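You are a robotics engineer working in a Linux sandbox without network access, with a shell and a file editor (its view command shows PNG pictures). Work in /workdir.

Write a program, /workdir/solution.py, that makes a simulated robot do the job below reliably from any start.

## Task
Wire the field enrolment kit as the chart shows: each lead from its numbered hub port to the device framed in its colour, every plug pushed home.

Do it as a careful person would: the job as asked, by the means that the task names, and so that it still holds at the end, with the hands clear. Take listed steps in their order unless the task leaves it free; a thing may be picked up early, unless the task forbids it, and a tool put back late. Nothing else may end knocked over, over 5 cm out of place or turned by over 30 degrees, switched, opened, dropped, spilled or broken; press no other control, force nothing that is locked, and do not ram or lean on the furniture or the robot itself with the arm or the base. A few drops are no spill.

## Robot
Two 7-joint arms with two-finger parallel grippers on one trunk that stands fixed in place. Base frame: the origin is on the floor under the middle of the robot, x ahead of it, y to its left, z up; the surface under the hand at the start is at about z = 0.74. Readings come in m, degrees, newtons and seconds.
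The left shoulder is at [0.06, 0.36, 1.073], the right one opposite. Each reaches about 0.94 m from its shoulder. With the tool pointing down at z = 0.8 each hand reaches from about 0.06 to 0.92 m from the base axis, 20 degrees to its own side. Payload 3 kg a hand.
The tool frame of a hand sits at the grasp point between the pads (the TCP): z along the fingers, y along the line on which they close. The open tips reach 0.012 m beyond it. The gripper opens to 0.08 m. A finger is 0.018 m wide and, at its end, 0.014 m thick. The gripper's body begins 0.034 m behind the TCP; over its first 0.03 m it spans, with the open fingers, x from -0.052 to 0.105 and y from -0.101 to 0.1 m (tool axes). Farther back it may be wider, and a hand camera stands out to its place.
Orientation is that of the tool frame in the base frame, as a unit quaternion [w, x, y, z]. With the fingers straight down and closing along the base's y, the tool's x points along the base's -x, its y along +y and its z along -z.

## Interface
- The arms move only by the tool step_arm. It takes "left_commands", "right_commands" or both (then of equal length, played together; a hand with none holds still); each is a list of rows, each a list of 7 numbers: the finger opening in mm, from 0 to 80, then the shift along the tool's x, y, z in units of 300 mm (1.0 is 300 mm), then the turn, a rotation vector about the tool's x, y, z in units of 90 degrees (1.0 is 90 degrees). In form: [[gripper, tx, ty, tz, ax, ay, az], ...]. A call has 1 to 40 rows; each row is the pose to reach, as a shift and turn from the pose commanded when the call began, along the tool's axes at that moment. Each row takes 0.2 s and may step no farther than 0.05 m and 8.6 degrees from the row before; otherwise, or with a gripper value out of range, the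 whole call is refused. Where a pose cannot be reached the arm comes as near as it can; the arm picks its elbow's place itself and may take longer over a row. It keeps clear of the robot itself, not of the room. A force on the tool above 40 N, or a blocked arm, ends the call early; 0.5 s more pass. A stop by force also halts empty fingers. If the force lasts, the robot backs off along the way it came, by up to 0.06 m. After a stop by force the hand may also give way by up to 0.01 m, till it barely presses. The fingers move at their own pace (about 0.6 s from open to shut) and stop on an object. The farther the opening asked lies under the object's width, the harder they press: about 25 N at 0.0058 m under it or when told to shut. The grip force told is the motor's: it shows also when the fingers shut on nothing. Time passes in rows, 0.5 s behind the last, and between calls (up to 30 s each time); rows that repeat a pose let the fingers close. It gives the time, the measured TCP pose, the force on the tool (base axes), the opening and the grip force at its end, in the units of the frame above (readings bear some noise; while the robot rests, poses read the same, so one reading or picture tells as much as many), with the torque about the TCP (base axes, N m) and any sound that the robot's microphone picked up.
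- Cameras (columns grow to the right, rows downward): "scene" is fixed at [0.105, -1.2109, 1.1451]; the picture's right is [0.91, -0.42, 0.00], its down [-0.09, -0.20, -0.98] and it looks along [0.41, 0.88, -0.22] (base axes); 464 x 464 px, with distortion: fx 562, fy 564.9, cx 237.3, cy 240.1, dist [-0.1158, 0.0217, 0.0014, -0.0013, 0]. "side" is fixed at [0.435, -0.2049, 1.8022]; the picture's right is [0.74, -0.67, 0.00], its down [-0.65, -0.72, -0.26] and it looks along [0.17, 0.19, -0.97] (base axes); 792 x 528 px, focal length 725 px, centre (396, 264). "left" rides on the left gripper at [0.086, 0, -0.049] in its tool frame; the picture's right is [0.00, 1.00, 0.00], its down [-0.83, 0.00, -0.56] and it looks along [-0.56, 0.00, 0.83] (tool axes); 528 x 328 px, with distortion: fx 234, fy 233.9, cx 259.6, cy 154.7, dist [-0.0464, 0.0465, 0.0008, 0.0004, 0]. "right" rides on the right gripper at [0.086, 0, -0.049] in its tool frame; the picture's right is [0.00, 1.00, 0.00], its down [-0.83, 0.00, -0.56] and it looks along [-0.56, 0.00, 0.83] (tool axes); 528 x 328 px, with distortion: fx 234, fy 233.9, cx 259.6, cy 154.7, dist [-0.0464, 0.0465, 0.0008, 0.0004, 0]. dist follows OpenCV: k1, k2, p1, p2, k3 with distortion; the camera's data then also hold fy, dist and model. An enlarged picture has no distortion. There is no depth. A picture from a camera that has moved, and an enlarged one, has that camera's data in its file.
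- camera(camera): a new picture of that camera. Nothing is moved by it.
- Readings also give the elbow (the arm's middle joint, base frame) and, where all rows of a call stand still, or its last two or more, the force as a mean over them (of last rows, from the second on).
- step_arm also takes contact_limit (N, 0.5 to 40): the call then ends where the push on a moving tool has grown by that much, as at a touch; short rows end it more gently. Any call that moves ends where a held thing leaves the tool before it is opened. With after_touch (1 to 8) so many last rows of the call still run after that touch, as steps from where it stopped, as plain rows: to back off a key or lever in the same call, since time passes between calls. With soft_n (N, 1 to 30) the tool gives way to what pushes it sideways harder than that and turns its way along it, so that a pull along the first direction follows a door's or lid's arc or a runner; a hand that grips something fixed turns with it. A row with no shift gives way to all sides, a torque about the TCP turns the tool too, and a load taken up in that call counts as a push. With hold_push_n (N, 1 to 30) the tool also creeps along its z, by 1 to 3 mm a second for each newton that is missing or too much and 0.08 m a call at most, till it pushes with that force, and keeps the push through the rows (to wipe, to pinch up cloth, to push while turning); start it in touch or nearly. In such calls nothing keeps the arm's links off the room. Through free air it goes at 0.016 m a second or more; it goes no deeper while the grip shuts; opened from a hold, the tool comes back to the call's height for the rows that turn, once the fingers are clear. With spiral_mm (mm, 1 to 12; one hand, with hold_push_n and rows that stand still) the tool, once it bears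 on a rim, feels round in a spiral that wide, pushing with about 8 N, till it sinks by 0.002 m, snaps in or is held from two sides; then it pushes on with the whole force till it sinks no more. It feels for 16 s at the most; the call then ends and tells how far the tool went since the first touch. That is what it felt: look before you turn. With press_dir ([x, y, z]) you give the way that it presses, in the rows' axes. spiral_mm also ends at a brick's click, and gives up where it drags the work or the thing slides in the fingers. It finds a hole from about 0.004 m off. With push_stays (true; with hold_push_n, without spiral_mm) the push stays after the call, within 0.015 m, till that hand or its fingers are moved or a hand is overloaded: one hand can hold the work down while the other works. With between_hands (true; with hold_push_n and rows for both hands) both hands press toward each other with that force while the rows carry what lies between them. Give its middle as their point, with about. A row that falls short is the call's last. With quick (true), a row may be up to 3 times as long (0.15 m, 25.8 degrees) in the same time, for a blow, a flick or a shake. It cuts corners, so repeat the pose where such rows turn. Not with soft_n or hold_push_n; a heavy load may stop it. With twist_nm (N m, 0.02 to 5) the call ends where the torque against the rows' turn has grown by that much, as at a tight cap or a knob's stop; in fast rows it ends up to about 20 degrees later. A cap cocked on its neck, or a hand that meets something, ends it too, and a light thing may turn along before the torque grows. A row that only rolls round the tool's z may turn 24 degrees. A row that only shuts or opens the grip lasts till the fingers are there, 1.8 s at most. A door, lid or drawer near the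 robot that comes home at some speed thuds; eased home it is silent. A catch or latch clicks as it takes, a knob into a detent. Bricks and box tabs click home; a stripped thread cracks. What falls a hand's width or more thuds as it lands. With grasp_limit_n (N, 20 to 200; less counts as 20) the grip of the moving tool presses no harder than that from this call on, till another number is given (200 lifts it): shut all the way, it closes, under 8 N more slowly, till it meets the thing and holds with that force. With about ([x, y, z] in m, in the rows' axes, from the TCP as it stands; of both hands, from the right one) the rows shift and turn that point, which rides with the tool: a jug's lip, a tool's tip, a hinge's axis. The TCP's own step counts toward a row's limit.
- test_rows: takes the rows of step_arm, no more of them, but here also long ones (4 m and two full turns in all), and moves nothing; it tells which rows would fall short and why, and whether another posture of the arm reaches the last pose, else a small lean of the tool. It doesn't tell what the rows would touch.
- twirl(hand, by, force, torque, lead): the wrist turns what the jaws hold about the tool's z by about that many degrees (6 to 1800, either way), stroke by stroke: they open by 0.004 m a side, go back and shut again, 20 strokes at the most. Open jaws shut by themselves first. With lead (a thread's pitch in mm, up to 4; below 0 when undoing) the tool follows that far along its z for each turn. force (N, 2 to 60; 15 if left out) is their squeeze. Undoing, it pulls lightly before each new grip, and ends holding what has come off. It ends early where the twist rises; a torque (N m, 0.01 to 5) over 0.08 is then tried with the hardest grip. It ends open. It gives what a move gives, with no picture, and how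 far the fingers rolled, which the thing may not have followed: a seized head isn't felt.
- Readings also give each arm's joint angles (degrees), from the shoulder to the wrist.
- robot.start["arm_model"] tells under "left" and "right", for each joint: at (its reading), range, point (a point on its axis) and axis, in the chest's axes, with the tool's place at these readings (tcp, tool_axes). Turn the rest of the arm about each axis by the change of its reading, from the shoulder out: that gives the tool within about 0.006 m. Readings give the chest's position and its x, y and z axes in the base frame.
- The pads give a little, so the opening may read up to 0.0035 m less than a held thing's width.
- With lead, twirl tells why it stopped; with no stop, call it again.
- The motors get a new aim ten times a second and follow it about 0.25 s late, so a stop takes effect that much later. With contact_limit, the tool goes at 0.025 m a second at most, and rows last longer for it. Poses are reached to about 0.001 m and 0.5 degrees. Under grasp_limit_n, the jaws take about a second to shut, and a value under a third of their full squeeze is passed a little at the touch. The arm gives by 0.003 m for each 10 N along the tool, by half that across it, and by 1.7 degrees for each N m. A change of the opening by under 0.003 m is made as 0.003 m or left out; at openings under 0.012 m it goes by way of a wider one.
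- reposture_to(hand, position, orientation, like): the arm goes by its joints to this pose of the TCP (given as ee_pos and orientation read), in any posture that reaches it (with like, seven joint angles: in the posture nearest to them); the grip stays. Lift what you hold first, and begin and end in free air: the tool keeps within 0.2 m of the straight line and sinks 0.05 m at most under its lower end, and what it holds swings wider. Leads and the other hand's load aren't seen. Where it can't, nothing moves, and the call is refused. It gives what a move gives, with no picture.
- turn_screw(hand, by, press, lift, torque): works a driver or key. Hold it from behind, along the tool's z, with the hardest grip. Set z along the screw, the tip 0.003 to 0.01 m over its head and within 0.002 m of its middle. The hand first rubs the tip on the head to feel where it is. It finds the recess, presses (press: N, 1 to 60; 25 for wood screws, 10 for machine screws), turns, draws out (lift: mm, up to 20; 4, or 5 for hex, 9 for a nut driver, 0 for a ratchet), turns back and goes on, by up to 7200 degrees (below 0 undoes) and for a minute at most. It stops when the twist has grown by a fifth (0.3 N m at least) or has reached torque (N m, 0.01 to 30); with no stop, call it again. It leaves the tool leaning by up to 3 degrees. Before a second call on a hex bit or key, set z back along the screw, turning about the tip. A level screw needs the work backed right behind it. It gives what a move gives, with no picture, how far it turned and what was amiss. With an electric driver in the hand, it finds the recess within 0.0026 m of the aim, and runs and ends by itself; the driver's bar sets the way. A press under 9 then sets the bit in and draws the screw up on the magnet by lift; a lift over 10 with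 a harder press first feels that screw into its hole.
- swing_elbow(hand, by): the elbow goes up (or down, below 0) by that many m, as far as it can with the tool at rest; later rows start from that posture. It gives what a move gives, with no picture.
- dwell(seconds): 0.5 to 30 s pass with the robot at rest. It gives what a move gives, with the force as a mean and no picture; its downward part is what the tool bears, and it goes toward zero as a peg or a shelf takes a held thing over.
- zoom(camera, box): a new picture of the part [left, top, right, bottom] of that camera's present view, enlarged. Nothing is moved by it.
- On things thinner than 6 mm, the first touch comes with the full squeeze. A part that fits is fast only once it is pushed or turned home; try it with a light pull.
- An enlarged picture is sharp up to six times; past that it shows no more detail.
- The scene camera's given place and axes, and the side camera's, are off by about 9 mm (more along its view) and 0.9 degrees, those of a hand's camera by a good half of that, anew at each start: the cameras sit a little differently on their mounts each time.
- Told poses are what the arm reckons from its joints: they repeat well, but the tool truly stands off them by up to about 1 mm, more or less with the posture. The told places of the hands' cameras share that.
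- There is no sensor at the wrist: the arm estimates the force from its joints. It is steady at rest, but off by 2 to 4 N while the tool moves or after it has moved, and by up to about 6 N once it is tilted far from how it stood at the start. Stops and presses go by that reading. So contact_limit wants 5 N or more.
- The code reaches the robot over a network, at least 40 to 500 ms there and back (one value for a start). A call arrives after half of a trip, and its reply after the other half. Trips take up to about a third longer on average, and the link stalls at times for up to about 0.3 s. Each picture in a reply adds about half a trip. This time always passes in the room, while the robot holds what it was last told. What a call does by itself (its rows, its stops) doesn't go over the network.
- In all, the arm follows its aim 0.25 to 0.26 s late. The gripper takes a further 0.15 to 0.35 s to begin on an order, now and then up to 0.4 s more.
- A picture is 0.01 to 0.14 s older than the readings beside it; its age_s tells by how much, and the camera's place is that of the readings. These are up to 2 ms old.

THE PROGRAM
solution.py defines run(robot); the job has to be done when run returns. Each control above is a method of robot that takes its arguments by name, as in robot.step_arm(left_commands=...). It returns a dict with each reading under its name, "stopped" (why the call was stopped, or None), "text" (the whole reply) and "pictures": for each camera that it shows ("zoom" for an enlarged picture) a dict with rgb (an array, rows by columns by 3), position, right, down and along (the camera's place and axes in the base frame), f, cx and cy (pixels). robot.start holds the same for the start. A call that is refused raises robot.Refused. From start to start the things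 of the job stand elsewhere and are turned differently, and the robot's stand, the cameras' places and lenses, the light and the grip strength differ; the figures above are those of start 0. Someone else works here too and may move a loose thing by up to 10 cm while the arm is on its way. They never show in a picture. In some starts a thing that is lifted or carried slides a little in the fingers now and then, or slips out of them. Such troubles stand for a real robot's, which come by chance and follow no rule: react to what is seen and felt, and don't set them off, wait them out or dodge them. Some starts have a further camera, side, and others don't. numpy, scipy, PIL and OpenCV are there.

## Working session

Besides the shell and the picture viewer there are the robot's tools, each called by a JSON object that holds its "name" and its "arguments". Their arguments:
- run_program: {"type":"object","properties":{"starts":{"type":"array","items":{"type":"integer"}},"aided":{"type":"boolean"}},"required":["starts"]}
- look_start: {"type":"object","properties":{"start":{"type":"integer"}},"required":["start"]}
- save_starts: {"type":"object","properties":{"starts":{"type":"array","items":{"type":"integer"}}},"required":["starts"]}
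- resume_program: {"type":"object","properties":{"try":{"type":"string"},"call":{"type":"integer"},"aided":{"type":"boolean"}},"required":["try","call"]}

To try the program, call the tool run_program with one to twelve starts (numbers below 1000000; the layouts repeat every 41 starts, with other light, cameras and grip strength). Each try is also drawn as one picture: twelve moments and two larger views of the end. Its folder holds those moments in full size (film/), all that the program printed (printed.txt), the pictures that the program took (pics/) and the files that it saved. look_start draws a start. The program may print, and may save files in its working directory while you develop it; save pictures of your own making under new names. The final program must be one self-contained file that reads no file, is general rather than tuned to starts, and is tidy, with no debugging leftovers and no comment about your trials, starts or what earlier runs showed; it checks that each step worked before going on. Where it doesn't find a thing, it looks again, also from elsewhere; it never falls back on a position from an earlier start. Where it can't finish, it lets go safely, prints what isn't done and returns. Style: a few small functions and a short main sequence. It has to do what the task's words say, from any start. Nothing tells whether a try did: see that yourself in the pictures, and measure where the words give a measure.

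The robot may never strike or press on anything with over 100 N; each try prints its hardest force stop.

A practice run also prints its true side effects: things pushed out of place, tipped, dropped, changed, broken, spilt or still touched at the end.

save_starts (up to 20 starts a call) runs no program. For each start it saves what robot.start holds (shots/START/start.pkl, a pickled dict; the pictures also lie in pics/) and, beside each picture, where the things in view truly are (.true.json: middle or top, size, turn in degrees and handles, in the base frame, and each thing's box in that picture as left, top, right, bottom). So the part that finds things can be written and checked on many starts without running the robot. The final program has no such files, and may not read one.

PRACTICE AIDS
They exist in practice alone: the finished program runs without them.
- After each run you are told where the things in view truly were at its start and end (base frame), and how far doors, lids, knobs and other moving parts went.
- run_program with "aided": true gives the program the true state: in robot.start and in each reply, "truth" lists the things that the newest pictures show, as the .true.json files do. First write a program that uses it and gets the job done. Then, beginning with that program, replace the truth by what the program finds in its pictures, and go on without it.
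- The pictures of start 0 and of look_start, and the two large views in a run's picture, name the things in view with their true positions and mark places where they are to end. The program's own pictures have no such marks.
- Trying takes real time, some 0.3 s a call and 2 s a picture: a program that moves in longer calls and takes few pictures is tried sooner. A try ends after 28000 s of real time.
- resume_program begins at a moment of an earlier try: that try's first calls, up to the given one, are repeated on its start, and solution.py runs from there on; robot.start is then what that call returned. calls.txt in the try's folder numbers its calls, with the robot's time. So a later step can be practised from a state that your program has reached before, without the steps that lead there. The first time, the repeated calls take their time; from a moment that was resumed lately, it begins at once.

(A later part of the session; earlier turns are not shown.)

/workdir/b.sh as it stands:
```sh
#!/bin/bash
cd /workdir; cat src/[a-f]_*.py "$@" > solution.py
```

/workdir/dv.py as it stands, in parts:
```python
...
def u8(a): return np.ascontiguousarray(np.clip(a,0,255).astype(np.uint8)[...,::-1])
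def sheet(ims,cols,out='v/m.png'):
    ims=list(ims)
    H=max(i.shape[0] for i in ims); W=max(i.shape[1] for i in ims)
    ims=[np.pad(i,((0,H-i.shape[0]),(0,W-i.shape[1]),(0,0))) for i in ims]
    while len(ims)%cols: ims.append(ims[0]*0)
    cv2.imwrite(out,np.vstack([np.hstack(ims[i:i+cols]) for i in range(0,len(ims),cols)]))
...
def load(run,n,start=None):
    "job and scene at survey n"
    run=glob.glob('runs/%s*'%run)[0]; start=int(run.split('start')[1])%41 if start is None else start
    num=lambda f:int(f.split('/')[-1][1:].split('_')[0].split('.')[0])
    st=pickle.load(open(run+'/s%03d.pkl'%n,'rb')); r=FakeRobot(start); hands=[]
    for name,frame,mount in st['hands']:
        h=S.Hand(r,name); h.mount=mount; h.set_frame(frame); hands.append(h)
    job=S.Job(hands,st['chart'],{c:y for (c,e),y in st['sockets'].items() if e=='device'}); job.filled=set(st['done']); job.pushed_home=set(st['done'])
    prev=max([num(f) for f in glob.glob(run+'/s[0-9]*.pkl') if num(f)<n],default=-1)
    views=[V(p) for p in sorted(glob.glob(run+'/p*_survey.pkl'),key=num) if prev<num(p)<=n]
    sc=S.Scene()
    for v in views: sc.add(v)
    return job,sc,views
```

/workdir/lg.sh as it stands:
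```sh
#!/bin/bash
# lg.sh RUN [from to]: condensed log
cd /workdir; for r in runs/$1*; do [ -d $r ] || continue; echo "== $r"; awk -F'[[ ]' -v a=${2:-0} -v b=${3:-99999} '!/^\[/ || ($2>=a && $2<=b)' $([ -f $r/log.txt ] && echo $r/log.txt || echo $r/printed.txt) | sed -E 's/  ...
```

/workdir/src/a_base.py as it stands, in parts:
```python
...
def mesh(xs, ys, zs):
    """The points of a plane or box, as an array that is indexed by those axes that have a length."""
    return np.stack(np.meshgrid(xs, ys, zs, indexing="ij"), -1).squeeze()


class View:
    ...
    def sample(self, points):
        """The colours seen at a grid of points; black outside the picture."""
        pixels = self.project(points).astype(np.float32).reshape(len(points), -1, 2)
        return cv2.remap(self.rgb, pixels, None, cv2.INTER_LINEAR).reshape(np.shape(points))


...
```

```bash
cd /workdir && cat src_v2/d_act.py | sed -n 1,330p; ls runs shots
```

```text
# ---------------------------------------------------------------- the job's state

class Job:
    """The hands and the sockets' places and states. A socket is (colour, "hub" or "device")."""

    def __init__(self, hands, chart, devices):
        self.hands, self.chart = hands, chart
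        self.sockets = {(colour, "hub"): y for colour, y in zip(chart, PORT_Y)}
        self.sockets.update({(colour, "device"): y for colour, y in devices.items()})
        self.filled, self.pushed_home = set(), set()
        self.attempts = {socket: [] for socket in self.sockets}

    def unfinished(self):
        return [socket for socket in self.sockets if socket not in self.filled & self.pushed_home]

    def loose_ends(self, colour):
        return 2 - sum(socket[0] == colour for socket in self.filled)

    def clearance(self, pose, opening):
        """The least distance (m) between a hand in this pose and the kit with its plugs."""
        span, unit = opening / 2 + 0.014, np.linspace(-1, 1, 21)
        outline = [mesh([-0.009, 0.009], span * unit, [0.012, -0.01]),
                   mesh([-0.020, 0.0, 0.020], 0.101 * unit, [-0.034, -0.05, -0.07, -0.09]),
                   mesh(-0.036 + 0.016 * unit, [-0.02, 0.0, 0.02], [-0.046, -0.06]),
                   mesh([0.06, 0.085, 0.105], [-0.03, 0.0, 0.03], [-0.04, -0.07])]
        points = pose[:3] + np.vstack([part.reshape(-1, 3) for part in outline]) @ tool_axes(*pose[3:]).T
        blocks = [(0.0, 0.0, 0.16, HUB_HEIGHT)]
        blocks += [(0.0, y, 0.036, KINDS[colour].device) for (colour, end), y in self.sockets.items() if end != "hub"]
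        blocks += [(-0.031, self.sockets[socket], KINDS[socket[0]].width / 2, PORT_Z + 0.0065) for socket in self.filled]
        return min(np.max([front - points[:, 0], np.abs(points[:, 1] - y) - half, points[:, 2] - top], 0).min()
                   for front, y, half, top in blocks)


def survey(job):
    """Map the leads and see which sockets are filled; look again from elsewhere while a plug is missing."""
    scene, job.filled = Scene(), set()
    first = 1 if min(job.hands, key=lambda hand: abs(hand.pose[1])).pose[1] > 0 else -1
    places = [(-0.165, 0.25 * first, 0.28), (-0.165, -0.25 * first, 0.28), (-0.14, 0.0, 0.24),
              (-0.11, 0.36, 0.2), (-0.11, -0.36, 0.2), (-0.24, 0.3, 0.24), (-0.24, -0.3, 0.24)]
    for count, place in enumerate(places):
        sure = [plug.colour for plug in scene.plugs if plug.score > 0.68]
        if count >= 2 and all(sure.count(colour) >= job.loose_ends(colour) for colour in KINDS):
            break
        pose = np.array([*place, 0, -15, 0])
        hand = max(job.hands, key=lambda each: each.spare_reach(pose))
        travel(job, hand, pose, grip=80)
        view = hand.look()
        scene.add(view)
        job.filled |= {socket for socket, y in job.sockets.items()
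                       if job.attempts[socket] and sees_plug_in(view, socket[0], y)}
    scene.plugs = [plug for colour in KINDS
                   for plug in [each for each in scene.plugs if each.colour == colour][:job.loose_ends(colour)]]
    return scene


def make_way(job, hand, y):
    for other in job.hands:
        if other is not hand and other.side * (other.pose[1] - y) < 0.42:
            other.park()


def travel(job, hand, *poses, **options):
    """Move the empty hand over the kit and the leads to the first pose and on. Returns whether it got there."""
    goal = np.array(poses[0])
    make_way(job, hand, goal[1])
    for again in (False, True):
        if again or abs(hand.reading("joint angles")[2]) > 70:
            hand.unwind()
        height = max(0.125, min(hand.pose[2], goal[2]))
        hand.move([*hand.pose[:2], max(hand.pose[2], height)], [*goal[:2], max(goal[2], height), *goal[3:]], *poses,
                  hold=1, **options)
        if hand.off_by(poses[-1]) < 0.005:
            return True
    return False


# ---------------------------------------------------------------- drawing plugs away from the kit

def low_edge(pitch, roll=0.0, opening=0.0):
    """Where the fingertips' lowest edge lies from the TCP: (ahead, up)."""
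    cos, sin = direction(pitch)
    return 0.012 * sin - 0.009 * cos, -0.012 * cos - 0.009 * sin - (opening / 2 + 0.014) * abs(np.sin(np.radians(roll)))


def outline(plug):
    kind = KINDS[plug.colour]
    return along(plug, *np.moveaxis(mesh(np.linspace(-0.019, HALF_BODY + 0.6 * kind.tip, 14),
                                         np.linspace(-0.5, 0.5, 5) * kind.width, 0.0)[..., :2], -1, 0)).reshape(-1, 2)


def plugs_within(scene, plug, frame, forward, sideways):
    """Whether a plug other than this one reaches into a box that is given ahead of and beside a frame."""
    for other in scene.plugs:
        if np.hypot(other.x - plug.x, other.y - plug.y) > 0.004:
            ahead, left = ((outline(other) - [frame.x, frame.y]) @ turn("z", frame.heading)[:2, :2]).T
            if ((forward[0] < ahead) & (ahead < forward[1]) & (sideways[0] < left) & (left < sideways[1])).any():
                return True
    return False


def hook_pose(x, y, height=0.0):
    ahead, up = low_edge(25)
    return np.array([x - ahead, y, height - up, 0, 25, 0])


def plan_hook(job, scene, plug, goal):
    """The best place (cost, x, y) to set the shut fingers down beyond a plug's cord, or None."""
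    cord, others, options = scene.trace(plug), scene.others(plug.colour), []
    for index in range(2, len(cord) - 4, 2):
        y = cord[index, 1]
        beyond = cord[np.abs(cord[:, 1] - y) < 0.016, 0].max() + 0.002
        if abs(y - plug.y) < 0.031 or beyond < goal:
            continue
        for gap in (0.006, 0.004, 0.002, 0.0005, -0.002, 0.010, 0.014):
            x, place = beyond + gap, Plug("", beyond + gap, y, 0, 0)
            if (x > -0.017 or job.clearance(hook_pose(x, y), 0) < 0.001
                    or plugs_within(scene, plug, place, (-0.006, 0.02), (-0.017, 0.017))):
                continue
            cords = scene.read(others, mesh(x + np.arange(-0.001, 0.006, 0.001), y + np.linspace(-0.014, 0.014, 8),
                                            0.0)[..., :2]).mean()
            swept = plugs_within(scene, plug, place, (goal - x - 0.005, 0.0), (-0.016, 0.016))
            options.append((0.004 * index + 0.15 * cords + 0.04 * swept + 15 * max(0.004 - gap, 0)
                            + 3 * max(gap - 0.006, 0), x, y))
    return min(options, default=None)


def plan_nudge(job, scene, plug):
    """A place (cost, x, y) on top of a plug that lies too near the kit to get behind its cord, or None."""
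    kind, options = KINDS[plug.colour], []
    for y in plug.y + np.array([0.0, -0.01, 0.01, -0.02, 0.02]):
        for x in plug.x + kind.width / 2 - np.arange(0.002, kind.width - 0.001, 0.001):
            if job.clearance(hook_pose(x, y, kind.height), 0) > 0.001:
                options.append((0.3 + 10 * (plug.x + kind.width / 2 - x) + 0.5 * abs(y - plug.y), x, y))
                break
    return min(options, default=None)


def hook(job, x, y, goal):
    """Set the shut fingers down at (x, y) and draw what lies before them to x = goal."""
    landing = hook_pose(x, y)
    hand = max(job.hands, key=lambda each: each.spare_reach(landing))
    if travel(job, hand, landing + [0, 0, 0.05, 0, 0, 0], landing + [0, 0, 0.02, 0, 0, 0], grip=0):
        hand.move(landing, step=0.004, contact_limit=7)
    height = hand.pose[2] - landing[2]
    if height > 0.016:
        hand.shift(dx=-0.02, dz=0.05)
    elif height > 0.007:
        hand.move(hand.pose[:3] + [0, 0, -0.001], hand.pose[:3] + [-0.018, 0, -0.001], step=0.004, touching=True)
        hand.shift(dz=0.05)
    else:
        end = hook_pose(goal, y, 0.0003)
        hand.move(hook_pose(x - 0.006, y, 0.0003), end, end, end + [0.006, 0, 0.004, 0, 0, 0],
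                  end + [0.006, 0, 0.05, 0, 0, 0], step=0.018)


def lanes(scene, side):
    """For the plugs on one side, the x to which each has to be drawn so that the fingers get at all of them."""
    goals = []
    for plug in sorted((plug for plug in scene.plugs if plug.y * side > 0), key=lambda each: -each.x):
        if abs(direction(plug.heading)[1]) > 0.7:
            goal = min([plug.x, -0.116] + [x - (0.02 + (KINDS[plug.colour].width + KINDS[other.colour].width) / 2)
                                          for other, x in goals if abs(other.y - plug.y) < 0.036])
            goals.append((plug, max(goal, -0.305)))
    return goals


def rake(job, scene):
    """Draw one plug on each side, the outermost that needs it, into its lane. Returns whether anything was done."""
    acted = False
    for side in (1, -1):
        short = [(plug, goal) for plug, goal in lanes(scene, side)[::-1] if plug.x - goal > 0.004]
        plans = [(plan_hook(job, scene, plug, goal), goal) for plug, goal in short]
        plans += [(plan_nudge(job, scene, plug), goal) for plug, goal in short if plug.x > -0.05]
        for plan, goal in plans:
            if plan:
                hook(job, *plan[1:], goal - 0.004)
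                acted = True
                break
    return acted


# ---------------------------------------------------------------- picking up

# The hand's pose on the lying plug, this far back from its middle and turned by spin from its heading.
Grasp = namedtuple("Grasp", "hand pose opening back spin cost")
# (pitch, back, spin, cost): holds that fit a socket, then holds that only serve to lay the plug elsewhere.
HOLDS = [(14, 0.006, 0, 0.0), (14, 0.010, 0, 0.1), (24, 0.007, 0, 0.1), (24, 0.011, 0, 0.15), (32, 0.009, 0, 0.25)]
HOLDS += [(8, back, spin, 1.2 + abs(back) * 5)
          for back in (-0.009, 0.003, 0.027, 0.044, 0.06, 0.076) for spin in (0, 180)]


def on_body(grasp):
    return grasp.back < HALF_BODY


def fits_socket(grasp):
    return grasp.spin == 0 and 0.005 < grasp.back < HALF_BODY


def pose_at(spot, grasp):
    """The hand's pose that lays the held plug on a spot."""
    yaw = grasp.pose[3] + wrap(spot.heading + grasp.spin - grasp.pose[3])
    return np.array([*along(spot, -grasp.back, 0.0), grasp.pose[2], yaw, grasp.pose[4], 0])


def socket_pose(job, socket, grasp, gap=0.0):
    """The hand's pose with the held plug's body this far before its socket."""
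    rise = grasp.pose[2] - KINDS[socket[0]].height / 2
    return np.array([-gap - HALF_BODY - grasp.back, job.sockets[socket], PORT_Z + rise, 0, grasp.pose[4], 0])


def can_insert(job, socket, grasp):
    home = socket_pose(job, socket, grasp)
    return (fits_socket(grasp) and home[4] > 5 and grasp.hand.spare_reach(home) > -0.002
            and job.clearance(home, KINDS[socket[0]].width) > 0.001)


def hold_place(scene, plug, back):
    """The place and heading of a lead this far back from its plug's middle."""
    if back < 0.03:
        return Plug(plug.colour, *along(plug, -back, 0.0), plug.heading, 0)
    cord, index = scene.trace(plug), round((back - 0.024) / 0.004)
    ahead = cord[index - 2] - cord[index + 2]
    return Plug(plug.colour, *cord[index], np.degrees(np.arctan2(ahead[1], ahead[0])), 0)


def plan_grasps(job, scene, plug, socket, holds=HOLDS):
    """The ways to take this plug for this socket, the best first."""
    cords, grasps = scene.others(plug.colour), []
    for pitch, back, spin, cost in holds:
        width = KINDS[plug.colour].width if back < HALF_BODY else 0.007
        opening, place = width + 0.005, hold_place(scene, plug, back)
        place = place._replace(heading=place.heading + spin)
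        forward, reach = (-0.007, 0.013), opening / 2 + 0.0145
        if plugs_within(scene, plug, place, forward, (-reach, reach)):
            continue
        ahead = np.linspace(*forward, 10)[:, None]
        under = scene.read(cords, along(place, ahead, np.linspace(-reach, reach, 31))).mean()
        over = scene.read(cords, along(place, ahead, np.linspace(-0.3, 0.3, 5) * width)).mean()
        for hand, lean in itertools.product(job.hands, (0, 4)):
            yaw = wrap(place.heading + 45 * hand.side) - 45 * hand.side
            roll = lean * -np.sign(direction(yaw)[1])
            height = (0.004 if under > 0.02 and back < 0.03 else 0.001) - low_edge(pitch, roll, opening)[1]
            pose = np.array([place.x, place.y, height, yaw, pitch, roll])
            if hand.spare_reach(pose) > 0 and job.clearance(pose, opening) > 0.003:
                grasp = Grasp(hand, pose, opening, back, spin, 0)
                spare = min(hand.spare_reach(socket_pose(job, socket, grasp)), hand.spare_reach(pose))
                tried = sum((hand, back, spin) == earlier for earlier in job.attempts[socket])
                relay = fits_socket(grasp) and not can_insert(job, socket, grasp)
                grasps.append(grasp._replace(cost=cost + (2 if back < 0.03 else 12) * under + 8 * over + 0.01 * lean
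                                             + 0.7 * tried + 0.9 * relay - 0.3 * spare))
    return sorted(grasps, key=lambda grasp: grasp.cost)


def grips(hand, size):
    """Whether the shut fingers hold something of this size."""
    return -0.0017 < hand.reading("opening") - size < 0.0006


def holding(grasp, kind):
    if on_body(grasp):
        return grips(grasp.hand, kind.width) or grips(grasp.hand, kind.height)
    return 0.002 < grasp.hand.reading("opening") < 0.0075


def pick(job, plug, socket, grasp):
    """Look again from close by and take the plug. Returns the grasp as it came out, or None."""
    hand = grasp.hand
    if not travel(job, hand, aim([plug.x, plug.y, 0.005], grasp.pose[3], 14, 0.16), grip=1000 * grasp.opening):
        return None
    scene = Scene((max(plug.x - 0.12, -0.37), min(plug.x + 0.12, -0.002)), (plug.y - 0.12, plug.y + 0.12))
    seen = [each for each in scene.add(hand.look()).plugs
            if each.colour == plug.colour and np.hypot(each.x - plug.x, each.y - plug.y) < 0.02]
    grasps = [each for plug in seen[:1] for each in plan_grasps(job, scene, plug, socket)
              if each.hand is hand and each.cost < grasp.cost + 0.8 and abs(each.pose[3] - grasp.pose[3]) < 45]
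    if not grasps:
        return None
    grasp = grasps[0]
    above = grasp.pose + [0, 0, 0.016, 0, 0, 0]
    hand.move(above + [0, 0, 0.035, 0, 0, 0], above, grip=1000 * grasp.opening, hold=1)
    if hand.off_by(above) < 0.003:
        hand.move(grasp.pose, step=0.004, contact_limit=7)
    if hand.off_by(grasp.pose) < 0.007:
        hand.shift(grip=0, hold=1, touching=True)
        if holding(grasp, KINDS[plug.colour]):
            return grasp._replace(pose=hand.measured())
        hand.shift(grip=1000 * grasp.opening, hold=1)
    hand.shift(dz=0.06)
    return None


# ---------------------------------------------------------------- plugging in and laying down

def carry(job, hand, goal):
    """Take the held plug to a pose before the kit, by a way that lays the slack cord down without a twist."""
    start, across = hand.pose, goal[1] - hand.pose[1]
    make_way(job, hand, goal[1])
    bight = [min(start[0] + 0.25 * abs(across), -0.1), start[1] + 0.4 * across, 0.062, 0.4 * start[3]]
    front = [np.clip(start[0], -0.2, -0.15), goal[1], 0.06, *goal[3:]]
    hand.move([*start[:2], 0.04], bight, front, goal, step=0.03, hold=1)
    return hand.off_by(goal) < 0.005


def regauge(grasp, kind):
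    """The grasp, corrected by a picture of how the plug really sits between the fingers."""
    hand = grasp.hand
    pose = hand.measured()
    pivot = pose[:3] + 0.008 * tool_axes(*pose[3:])[:, 2]
    middle = pose[:3] + [grasp.back, 0, kind.height / 2 - grasp.pose[2]]
    lift, tilt = see_held(hand.look([170, 195, 362, 314]), pivot, middle, kind)
    if abs(tilt) <= 5:
        return grasp._replace(pose=grasp.pose - [0, 0, lift + 0.02 * direction(tilt)[1], 0, 0, 0])
    back, _, up = middle - pivot + turn("y", tilt) @ (pivot - pose[:3] + [0, 0, lift])
    return grasp._replace(back=back, pose=np.array([*grasp.pose[:2], kind.height / 2 - up, 0, pose[4] - tilt, 0]))


def push_home(hand, rim):
    """Push the plug ever harder until it snaps in, unless its tip stays on the socket's rim."""
    for force in (16, 20, 24, 28, 31, 33):
        x = hand.measured()[0]
        if hand.snapped or (force > 24 and x < rim + 0.004):
            break
        hand.move([x + force / 3300], step=0.004, hold=1, touching=True)
    return hand.snapped


def let_go(hand, kind):
    hand.move(hand.measured()[:1], touching=True)
    hand.shift(grip=1000 * kind.width + 6, hold=1)
runs:
003_start0
004_start0
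005_start0
006_start0
007_start0
008_start0
009_start0
010_start11
010_start27
010_start37
010_start5
011_start0
012_start0
013_start0
014_start0
015_start0
016_start0
017_start0
018_start0
019_start0
020_start10
020_start11
020_start13
020_start16
020_start3
020_start4
021_start3

shots:
0
1
10
11
12
13
14
15
16
17
18
19
2
20
21
22
23
24
25
26
27
28
29
3
30
31
32
33
34
35
36
37
38
39
4
5
6
7
8
9
```

```bash
cd /workdir && ./b.sh && python3 - <<'E'
from dv import *
ims=[]
for run in ['020_start3','020_start4','020_start10','020_start11','020_start13','020_start16']:
    n=int(sorted(glob.glob('runs/'+run+'/s[0-9]*.pkl'))[0][-7:-4])
    job,sc,views=load(run,n)
    r=.001/0.8; xs=np.arange(.06,-.35,-r); ys=np.arange(.56,-.56,-r); P=S.mesh(xs,ys,.0055)
    im=np.zeros(P.shape,np.float32); best=np.full(P.shape[:2],9.)
    for v in views[:2]:
        t=v.sample(P); d=np.where(t.sum(2)>0,np.linalg.norm(P-v.origin,axis=-1),9); m=d<best; im[m]=t[m]; best=np.minimum(best,d)
    im=u8(im*min(1.6,150/np.median(im[...,1]))); cv2.putText(im,run+' %d'%n,(3,14),0,.5,(0,255,255),1); ims.append(im)
sheet(ims,2)
E
cat tab.py; python3 tab.py | head -60
```

```text
from lib0 import *
K=pickle.load(open('kit0.pkl','rb'))
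for s in range(40):
    T=truth(s); _,x,y,_=K[s]; x=round((x-.035)/.05)*.05+.035; y=round(y/.05)*.05
    out=[]
    for c in ('orange','white','blue','yellow','red','green'):
        if c=='blue':
            bl=[t for t in T if t['name']=='blue lead'][0]
            q=sorted({tuple(q) for q in bl['corners']},key=lambda q:-q[1])
            out.append('b '+' '.join('%3d@%4d    '%((x-a[0])*1000,(a[1]-y)*1000+np.sign(a[1]-y)*22) for a in (q[0],q[-1])))
        else:
            q=sorted([t for t in T if t['name']==c+' plug'],key=lambda t:-t['centre'][1])
            out.append(c[0]+' '+' '.join('%3d@%4d%+3d%s'%((x-t['centre'][0])*1000,(t['centre'][1]-y)*1000,(t['yaw']+90)%180-90,'^' if t['centre'][2]>.7472 else ' ') for t in q))
    print('%2d %.2f %+.2f|'%(s,x,y),'|'.join(out))
 0 0.79 -0.10| o  26@ 354 -2   43@-190 -5^|w  50@ 282 +2   33@-263 +1 |b  90@ 272      91@-272    |y 145@ 158 +9   47@-371 -5 |r 213@ 192+15  178@-351 +2 |g 172@ 338 -6  254@-198 -2 
 1 0.74 -0.05| o 118@ 251 +2  104@-293 +8 |w  74@ 270-18   70@-264 -8 |b  40@ 375      93@-166    |y 167@ 307 +4  156@-234+12 |r 174@ 200 +5  135@-343 -1 |g 271@ 347 +1  264@-198 +1 
 2 0.69 +0.00| o  28@ 175 +0   29@-370 +0 |w  41@ 258 -1   46@-287 -1 |b  90@ 272      90@-272    |y 179@ 313 +4  153@-228 +1 |r 105@ 380 -9  184@-155 +0 |g 256@ 277 -2  271@-266 -2 
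 3 0.74 +0.05| o 112@ 200 +1   73@-344 +5 |w  53@ 368 -2   72@-177 -2 |b  17@ 300      12@-243    |y 124@ 300 -3  149@-244 -3 |r 186@ 273 -4  186@-272 +0 |g 269@ 280 -1  278@-265 -1 
 4 0.79 +0.00| o 115@ 282 +0  114@-263 +0 |w  27@ 186 +2   11@-359 +2 |b  87@ 196     100@-348    |y 159@ 298 +0  158@-247 +0 |r 187@ 383 +1  181@-163 +1 |g 284@ 256 +1  278@-289 +1 
 5 0.79 +0.10| o  11@ 188 -5   97@-344 +5 |w 105@ 270 +2   55@-262 +0 |b  58@ 341      15@-197    |y 148@ 288 +0  144@-257 +0 |r 228@ 345 +4  187@-199 +4 |g 247@ 186 -7  238@-352 -1 
 6 0.74 +0.00| o 122@ 272 +0  122@-273 +0 |w  48@ 330 +2   40@-213 -2 |b  90@ 272      90@-272    |y  21@ 164 -2   79@-378 -6 |r 191@ 171 -3  215@-374 -3 |g 173@ 378-14  270@-142 -5 
 7 0.69 +0.10| o  95@ 284 -2  118@-260 -2 |w  86@ 348 +3   50@-195 +4 |b  38@ 172      26@-372    |y  35@ 328 +4  162@-191-16 |r 173@ 179 +5  129@-365 +5 |g 228@ 346 +5  279@-168+28 
 8 0.64 -0.10| o 138@ 360 +2  121@-184 +2 |w  56@ 237 -4   92@-305 -4 |b  75@ 150      44@-392    |y 164@ 279 +2  150@-265 +2 |r 188@ 200 +2  170@-345 +2 |g 259@ 293 -2  276@-251 -2 
 9 0.64 +0.00| o  35@ 345 -1   43@-199 -7 |w  69@ 187 +1   71@-357 -5 |b  71@ 391      99@-152    |y 132@ 347 -3  156@-197 -3 |r 183@ 151 -3  214@-394 -3 |g 222@ 344 -7  288@-197 -7 
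10 0.69 +0.05| o  51@ 352 -8  136@-186-10 |w  17@ 238 -1   26@-307 -1 |b  98@ 195     111@-348    |y 154@ 272 +0  154@-273 +0 |r 186@ 273 +0  186@-273 +0 |g 199@ 375 -8  272@-165 -8 
11 0.59 +0.50| o  23@ 170 +1   17@-375 +1 |w  64@ 242 +1  122@-298 -1 |b 102@ 173      99@-368    |y 114@ 340 +7   32@-197 +7 |r 188@ 176 +5  141@-368 +5 |g 275@ 258 +3  288@-287 -2 
12 0.79 +0.00| o  95@ 352-14  130@-191 -4 |w  69@ 183 -2   84@-361 -6 |b  85@ 271      90@-272    |y 182@ 309 +2  165@-236 +2 |r 222@ 387 +3  190@-158 +3 |g 287@ 200 +7  217@-341 +7 
13 0.69 +0.05| o 133@ 352+11   42@-184 +4 |w  26@ 246 +0   25@-299 -1 |b  74@ 260      91@-277    |y 146@ 173 +4  109@-370 +4 |r 207@ 195 +1  195@-351 +1 |g 269@ 231 -3  296@-313 -3 
14 0.74 -0.05| o 121@ 279 +4  108@-265 +1 |w  43@ 270 -7   53@-274 +0 |b 111@ 366      39@-169    |y  18@ 167-19  104@-355-10 |r 186@ 273 +0  186@-273 +0 |g 268@ 226 +1  261@-318 +1 
15 0.64 +0.05| o  94@ 309 -2  115@-236 -2 |w  18@ 235 -3   56@-309 -5 |b  94@ 126      29@-405    |y 169@ 170 -3  194@-373-11 |r  32@ 165 -1  108@-371 -7 |g 252@ 345 +0  248@-200 +0 
16 0.74 -0.05| o 116@ 232 +2  102@-312 +1 |w  58@ 190 +2   35@-354 +2 |b  22@ 366      21@-177    |y 164@ 253 -1  177@-292 -1 |r 121@ 382 -2  141@-162 -2 |g 239@ 150 -4  270@-394 -3 
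17 0.79 -0.05| o 113@ 172 +4   75@-370 -1 |w  44@ 283 -2   50@-262 -1 |b  90@ 271     109@-269    |y  24@ 168 -8  119@-359 -3 |r 186@ 273 +0  186@-273 +0 |g 230@ 351 -6  289@-191 -6 
18 0.69 +0.05| o  54@ 348 -6  116@-193 -6 |w 101@ 356 +2   33@-184 +7 |b  90@ 284      88@-253    |y 170@ 267 +1  160@-278 +1 |r 180@ 184 -1  194@-361 -1 |g 293@ 185 +2  277@-360 +2 
19 0.59 +0.10| o  82@ 382 +5   37@-161 +7 |w  50@ 276 +4   15@-268 +0 |b  94@ 167      56@-375    |y 165@ 334 +2  146@-209 +2 |r 230@ 348 +4  192@-194 +4 |g 263@ 303 +1  253@-242 +1 
20 0.59 -0.10| o  98@ 280 -2  116@-264 -2 |w  62@ 180 +1   42@-365 +2 |b  83@ 187      83@-356    |y 133@ 288 -2  149@-257 -2 |r 164@ 357 -3  190@-187 -3 |g 261@ 288 -3  292@-256 -3 
21 0.64 +0.00| o  14@ 353-11   97@-182 +4 |w  88@ 353 +6   52@-191 +4 |b  91@ 272      88@-270    |y 143@ 194 +1  109@-350 +2 |r 204@ 202 -4  161@-339 +5 |g 295@ 204 +6  234@-338 +6 
22 0.74 +0.00| o 136@ 171 -1  148@-373 -1 |w  57@ 266 +2   33@-276 +3 |b 100@ 351      28@-186    |y 152@ 281 -2  171@-264 -2 |r  16@ 162 -9  113@-373-10 |g 174@ 169-32  230@-359 +1 
23 0.64 -0.10| o  88@ 375 +0  121@-167 -4 |w  19@ 234 -7   80@-306 -6 |b 153@ 356      34@-172    |y 119@ 287-12  143@-257 -1 |r 216@ 367 +2  196@-178 +2 |g 277@ 266 +1  296@-278 -2 
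24 0.79 -0.05| o 152@ 367 +2  158@-173-19 |w  53@ 301 +3   28@-244 +3 |b  90@ 272      90@-272    |y 160@ 261 +0  173@-283 -2 |r 192@ 184 +2   99@-352 +7 |g 257@ 284 -2  279@-261 -2 
25 0.69 -0.05| o  70@ 182 +4   87@-362 -5 |w  29@ 271 +2   24@-274 +0 |b  90@ 272      90@-272    |y 165@ 181 -1  171@-364 -1 |r 258@ 362 +8  182@-178 +8 |g 299@ 256 +3  272@-287 -2 
26 0.69 -0.10| o  37@ 356-21  134@-178 -9 |w  46@ 268 -2   74@-273 +4 |b  34@ 158     125@-371    |y 147@ 274 -2  161@-270 -1 |r 112@ 355-16   30@-163 +4 |g 295@ 331 +3  267@-213 +3 
27 0.74 +0.05| o  42@ 347 -4  130@-190-12 |w  71@ 223+20   30@-312 +5 |b 106@ 182     117@-358    |y 109@ 323 +3   19@-211 +3 |r 186@ 273 +0  186@-273 +0 |g 213@ 376 -4  248@-167 -4 
28 0.74 -0.15| o 120@ 295 -6  109@-247 +1 |w  10@ 187 -3   79@-353 -7 |b  12@ 358      29@-185    |y  75@ 374+12  148@-133+22 |r 186@ 273 +0  186@-272 +0 |g 227@ 350 -5  274@-193 -5 
29 0.74 -0.05| o 111@ 277 +0  114@-268 +0 |w  64@ 272 +7   16@-267 -8 |b  29@ 351      27@-188    |y  15@ 164 -5   56@-378 -3 |r 186@ 273 +0  186@-273 +0 |g 239@ 353+19  267@-172 +3 
30 0.79 +0.00| o  28@ 196 +0   81@-344 -5 |w  99@ 285 +8   58@-255+14 |b 103@ 154      15@-380    |y 159@ 341-13  150@-179-24 |r 110@ 370-10  202@-168-10 |g 260@ 188 +5  215@-353 +5 
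31 0.64 +0.00| o 139@ 352+11   57@-185 -1 |w  47@ 290 +2   25@-254 +2 |b  22@ 171     136@-360    |y 140@ 251 -1  150@-293 -1 |r 186@ 273 +0  186@-273 +0 |g 292@ 165 +4  257@-379 +4 
32 0.64 +0.10| o 114@ 309 +0   95@-235 +6 |w  12@ 196 -2   35@-347 -2 |b  29@ 361      39@-182    |y 169@ 146 +8   97@-394 +8 |r 193@ 358 +1  183@-188 +1 |g 227@ 242-16  263@-287 +5 
33 0.74 +0.00| o 116@ 168 +5   67@-374 +5 |w  75@ 359 +5   29@-184 +5 |b  90@ 272      90@-272    |y 140@ 284 +0  145@-261 +0 |r  42@ 194 -9  125@-346 -9 |g 284@ 360 +0  283@-185 +0 
34 0.64 -0.05| o 114@ 297 -1  120@-248 -1 |w  65@ 217 -3   92@-327 -3 |b  47@ 347      44@-197    |y 150@ 266 -2  166@-279 -2 |r  85@ 373 -2  108@-172 -2 |g 184@ 347 -6  262@-187 +2 
35 0.64 -0.05| o  21@ 246-28^ 122@-273 +0 |w  86@ 325+12   83@-205+18 |b  35@ 200      99@-335    |y 170@ 264 +0  170@-281 +0 |r 127@ 336 +9   14@-195+11 |g 229@ 217-16  287@-324 -4 
36 0.64 +0.05| o 122@ 272 +0  122@-273 +0 |w  40@ 322 +0   38@-222 +0 |b  90@ 272      90@-272    |y 150@ 344 -8  151@-199 -3 |r 190@ 185 +2  171@-360 +2 |g 167@ 348-11  290@-181 -3 
37 0.54 -0.05| o 107@ 360 +8   23@-178 +9 |w  73@ 208 -2   84@-336 -3 |b 147@ 345     109@-197    |y 154@ 272 +0  154@-273 +0 |r 177@ 196 -1  245@-336 +0 |g 269@ 179+10  180@-358+14 
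38 0.54 -0.05| o 110@ 299 +1   20@-230 -5 |w  64@ 168 +1   63@-376 +0 |b  59@ 389     102@-153    |y 161@ 237 +4  119@-307 +4 |r 180@ 166 +4  145@-379 +4 |g 250@ 159 +2  256@-385 +0 
39 0.69 +0.05| o 123@ 273 +0  122@-273 +0 |w  33@ 301 +1   21@-242 -9 |b  90@ 272      90@-272    |y 108@ 360 -4   66@-162-24 |r 193@ 172 -4  234@-371 -5 |g 300@ 241 +1  287@-303 +1 
```

View /workdir/v/m.png

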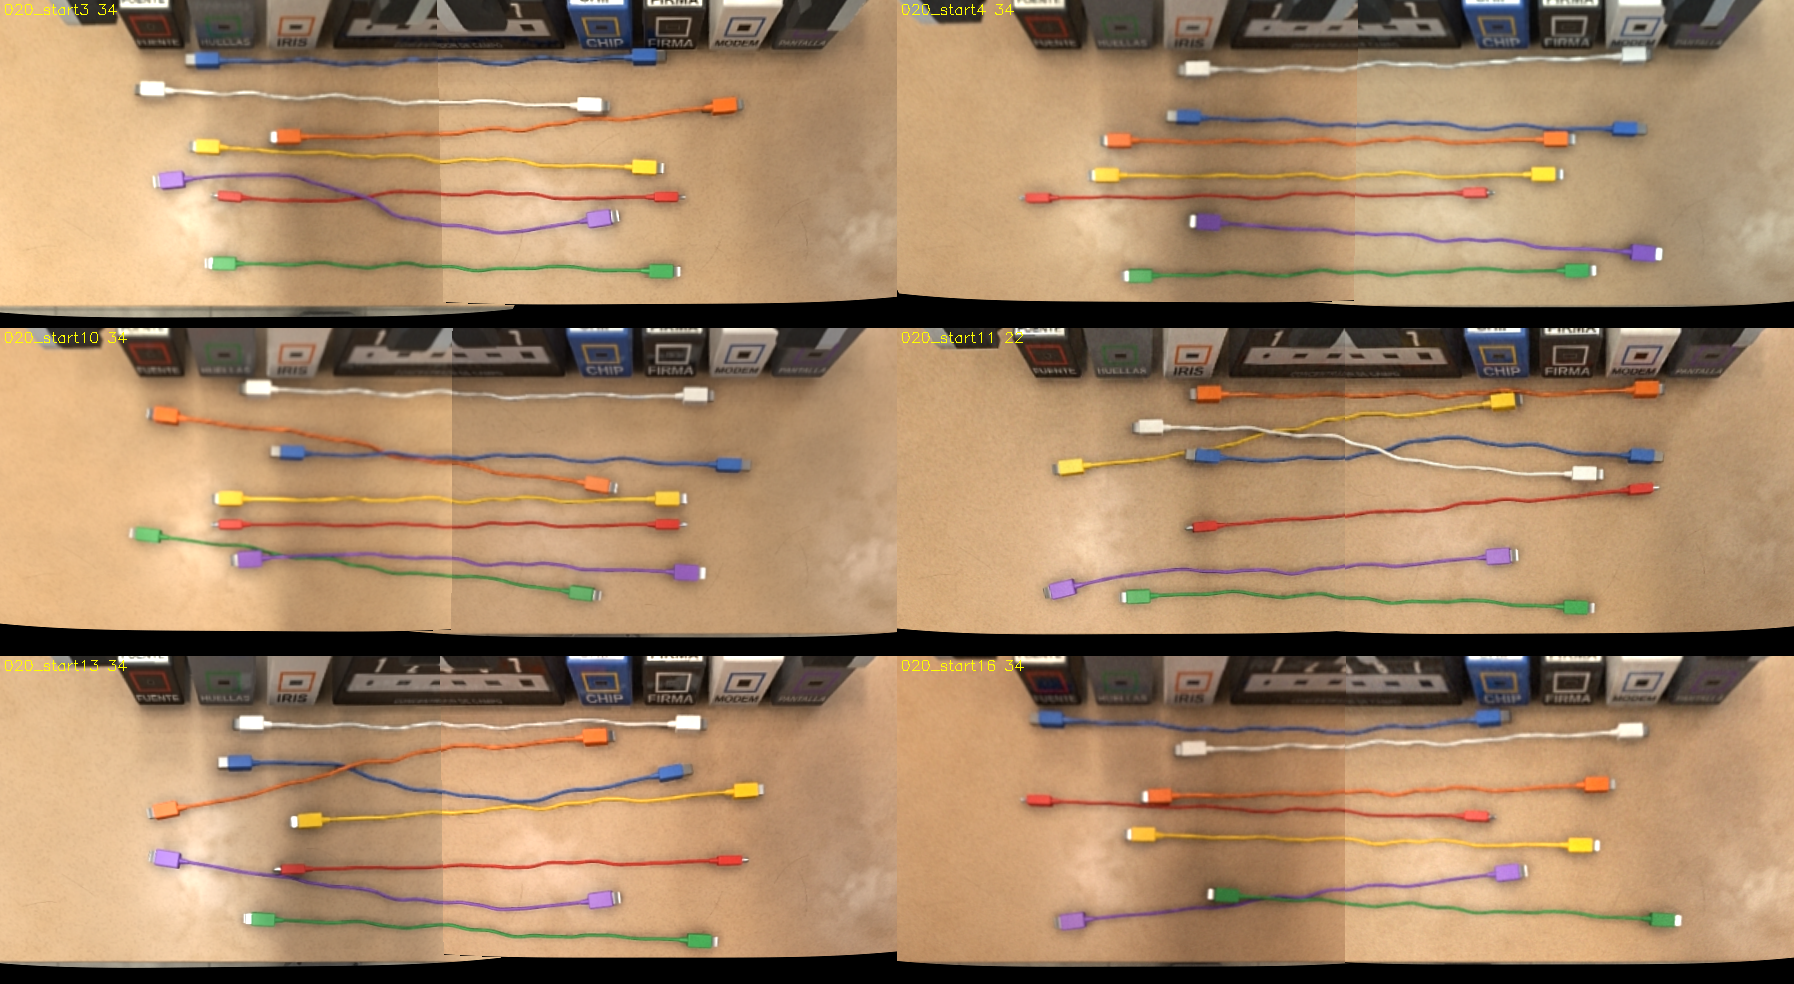

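```bash
cd /workdir && ls -la --time-style=full-iso runs/020*/printed.txt runs/020*/s0*.pkl | awk '{print $7,$9}' | sed 's/\.[0-9]* / /' | awk 'NR%6==1'; W=200 ./lg.sh 020_start13 | grep -E "hook|survey" | cut -c1-260; python3 sv.py 020_start13 3 0.55
```

```text
23:49:46 runs/020_start10/printed.txt
23:47:07 runs/020_start11/s022.pkl
23:51:38 runs/020_start11/s094.pkl
23:50:16 runs/020_start13/s079.pkl
23:48:43 runs/020_start16/s055.pkl
23:47:42 runs/020_start3/s034.pkl
00:09:08 runs/020_start4/printed.txt
23:51:32 runs/020_start4/s086.pkl
[34 66] survey -> 14: whi(-23 245 89 0.80) blu(-73 260 90 0.97) ora(-132 350 100 0.91) yel(-145 172 94 0.98) pur(-193 351 81 0.99) red(-206 194 91 0.99) gre(-269 232 87 0.99) whi(-23 -299 -91 0.89) or
[34 66] hook (-64.7 228 -156)
[37 85] hook (-104.5 -338.4 -120)
[44 104] survey -> 14: whi(-23 252 90 0.79) ora(-149 348 70 0.82) blu(-156 264 95 0.97) yel(-163 168 106 0.99) ora(-42 -173 -79 0.99) yel(-121 -371 -80 0.98)
[44 104] hook (-26.8 261.7 -120)
[48 117] hook (-82.7 -245.3 -156)
[55 142] survey -> 14: whi(-38 252 92 0.83) yel(-133 -364 -60 0.98) blu(-156 -280 -84 0.98)
[55 142] hook (-33.5 219.6 -120)
[59 158] hook (-40.9 -141.5 -120)
[69 193] survey -> 14: whi(-53 244 95 0.82) ora(-124 -182 -93 0.87)
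[69 193] hook (-43.6 211.6 -120)
[72 206] hook (-17.7 -259 -120)
[79 230] survey -> 14: whi(-125 242 98 0.83) whi(-125 -292 -96 0.91)
[79 230] hook (-138.8 199.4 -165)
[82 245] hook (-150.3 -247.2 -164.7)
[89 267] survey -> 14: blu(-163 264 86 0.96) yel(-180 166 109 0.99) yel(-142 -364 -61 0.96) blu(-165 -280 -86 0.99)
[89 267] hook (-197.6 122 -218.2)
[97 290] survey -> 14: red(-209 192 77 0.96)
[97 290] hook (-210.4 153 -218.2)
[105 316] survey -> 14: red(-215 193 82 0.99)
[109 321] survey -> 14: 
```

View /workdir/v/m.png

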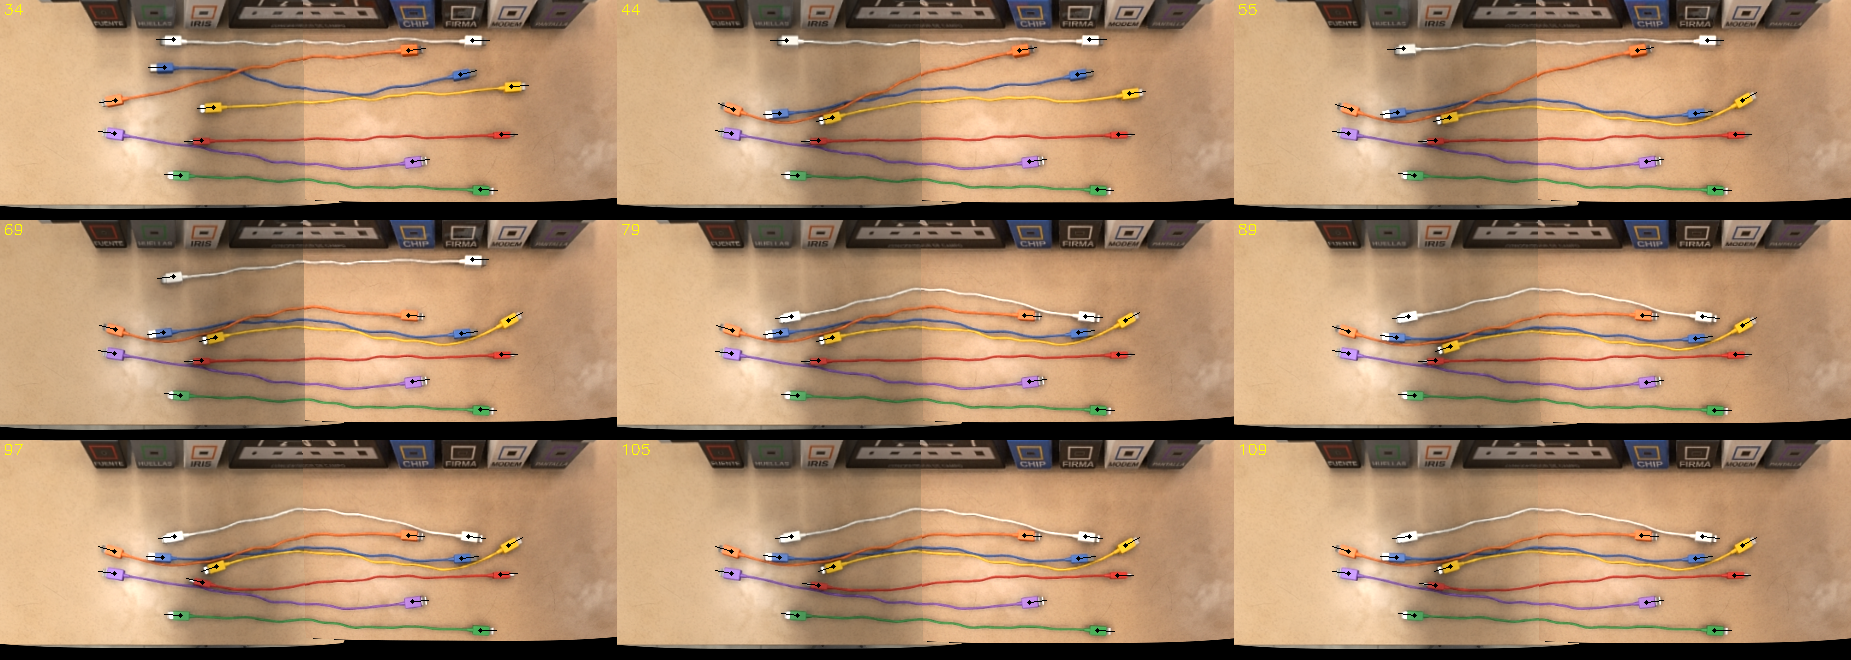

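```bash
cd /workdir && W=300 ./lg.sh 020_start4 | grep -E "hook|survey" | cut -c1-330 | head -40; python3 sv.py 020_start4 3 0.55 $(ls runs/020_start4/s[0-9]*.pkl | sed 's/.*\/s0*//; s/.pkl//' | head -15)
```

```text
[34 66] survey -> 14: whi(-25 183 87 0.82) blu(-86 196 87 0.94) ora(-116 280 89 0.89) yel(-159 296 90 0.86) red(-187 383 91 0.86) pur(-217 171 86 1.00) gre(-284 256 90 0.99) whi(-7 -363 -88 0.73) blu(-100 -349 -89 0.98) ora(-114 -262 -91 0.98) yel(-158 -247 -89 0.98) red(-181 -161 -89 0.79) pur(-255
[34 66] hook (-78.9 163.7 -156)
[38 86] hook (-92.1 -317.3 -156)
[46 108] survey -> 14: ora(-139 273 66 0.85) blu(-153 197 85 0.98) blu(-123 -339 -110 0.97)
[46 108] hook (-165.2 158.9 -180.3)
[50 132] hook (-97.2 -301 -156)
[57 155] survey -> 14: ora(-149 273 67 0.82) blu(-164 195 97 0.98) ora(-155 -253 -110 0.90) yel(-172 -246 -100 0.98) blu(-186 -331 -122 0.98)
[57 155] hook (-178 150.9 -189.7)
[61 176] hook (-157.7 -214.1 -196.3)
[72 216] survey -> 14: whi(-24 188 87 0.95) blu(-168 200 99 0.98) whi(-8 -356 -86 0.71) ora(-193 -251 -119 0.96) red(-196 -161 -101 0.95) yel(-214 -242 -109 0.97)
[72 217] hook (-189.8 -204.6 -234.3)
[79 245] survey -> 14: whi(-25 183 88 0.82) blu(-169 194 101 0.97) whi(-7 -363 -87 0.68) red(-238 -159 -105 0.87) yel(-238 -246 -95 0.99)
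[79 245] hook (-175.6 235.8 -192.3)
[86 277] survey -> 14: whi(-25 193 87 0.82) ora(-167 274 71 0.82) yel(-180 290 79 0.93)
[86 277] hook (-173 235.6 -207.7)
[93 307] survey -> 14: whi(-25 184 87 0.82) ora(-202 276 88 0.83) red(-206 376 67 0.90) yel(-219 293 93 0.87) pur(-227 171 94 1.00)
[93 307] hook (-198.8 236.7 -243)
[100 338] survey -> 14: red(-232 373 63 0.90) ora(-235 281 88 0.76) yel(-251 295 90 0.90) pur(-261 168 106 1.00) ora(-193 -251 -103 0.98)
[100 338] hook (-245.2 239.3 -276)
[107 369] survey -> 14: ora(-258 285 93 0.86) red(-260 374 66 0.93) yel(-275 296 91 0.96) pur(-275 166 109 1.00) gre(-300 255 95 0.98) yel(-236 -237 -102 0.99)
[107 369] hook (-265.7 248.3 -299)
[124 423] survey -> 14: whi(-24 188 86 0.90) ora(-283 288 96 0.91) pur(-288 164 113 1.00) red(-293 375 72 0.95) yel(-300 298 96 0.98) gre(-322 251 103 0.99) whi(-12 -360 -90 0.78) ora(-191 -242 -95 0.97) yel(-234 -231 -98 0.97)
[124 423] hook (-287.4 250.1 -309)
[127 444] hook (-17.5 -360 -120)
[149 603] survey -> 10: pur(-298 164 117 1.00) ora(-304 288 105 0.93) yel(-326 297 106 0.94)
[149 604] hook (-17.8 -359.7 -120)
[169 754] survey -> 10: 
[169 754] hook (-18.2 -360.3 -120)
[189 911] survey -> 10: whi(-24 -359 -94 0.92)
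[189 911] hook (-18.7 -327.3 -120)
[208 1057] survey -> 10: whi(-24 177 83 0.91) whi(-125 -357 -96 0.99)
[208 1057] hook (-29.7 17.6 -120)
[228 1214] survey -> 10: whi(-43 152 49 0.95) whi(-127 -363 -104 0.97)
[244 1332] survey -> 10: whi(-41 158 51 0.94)
```

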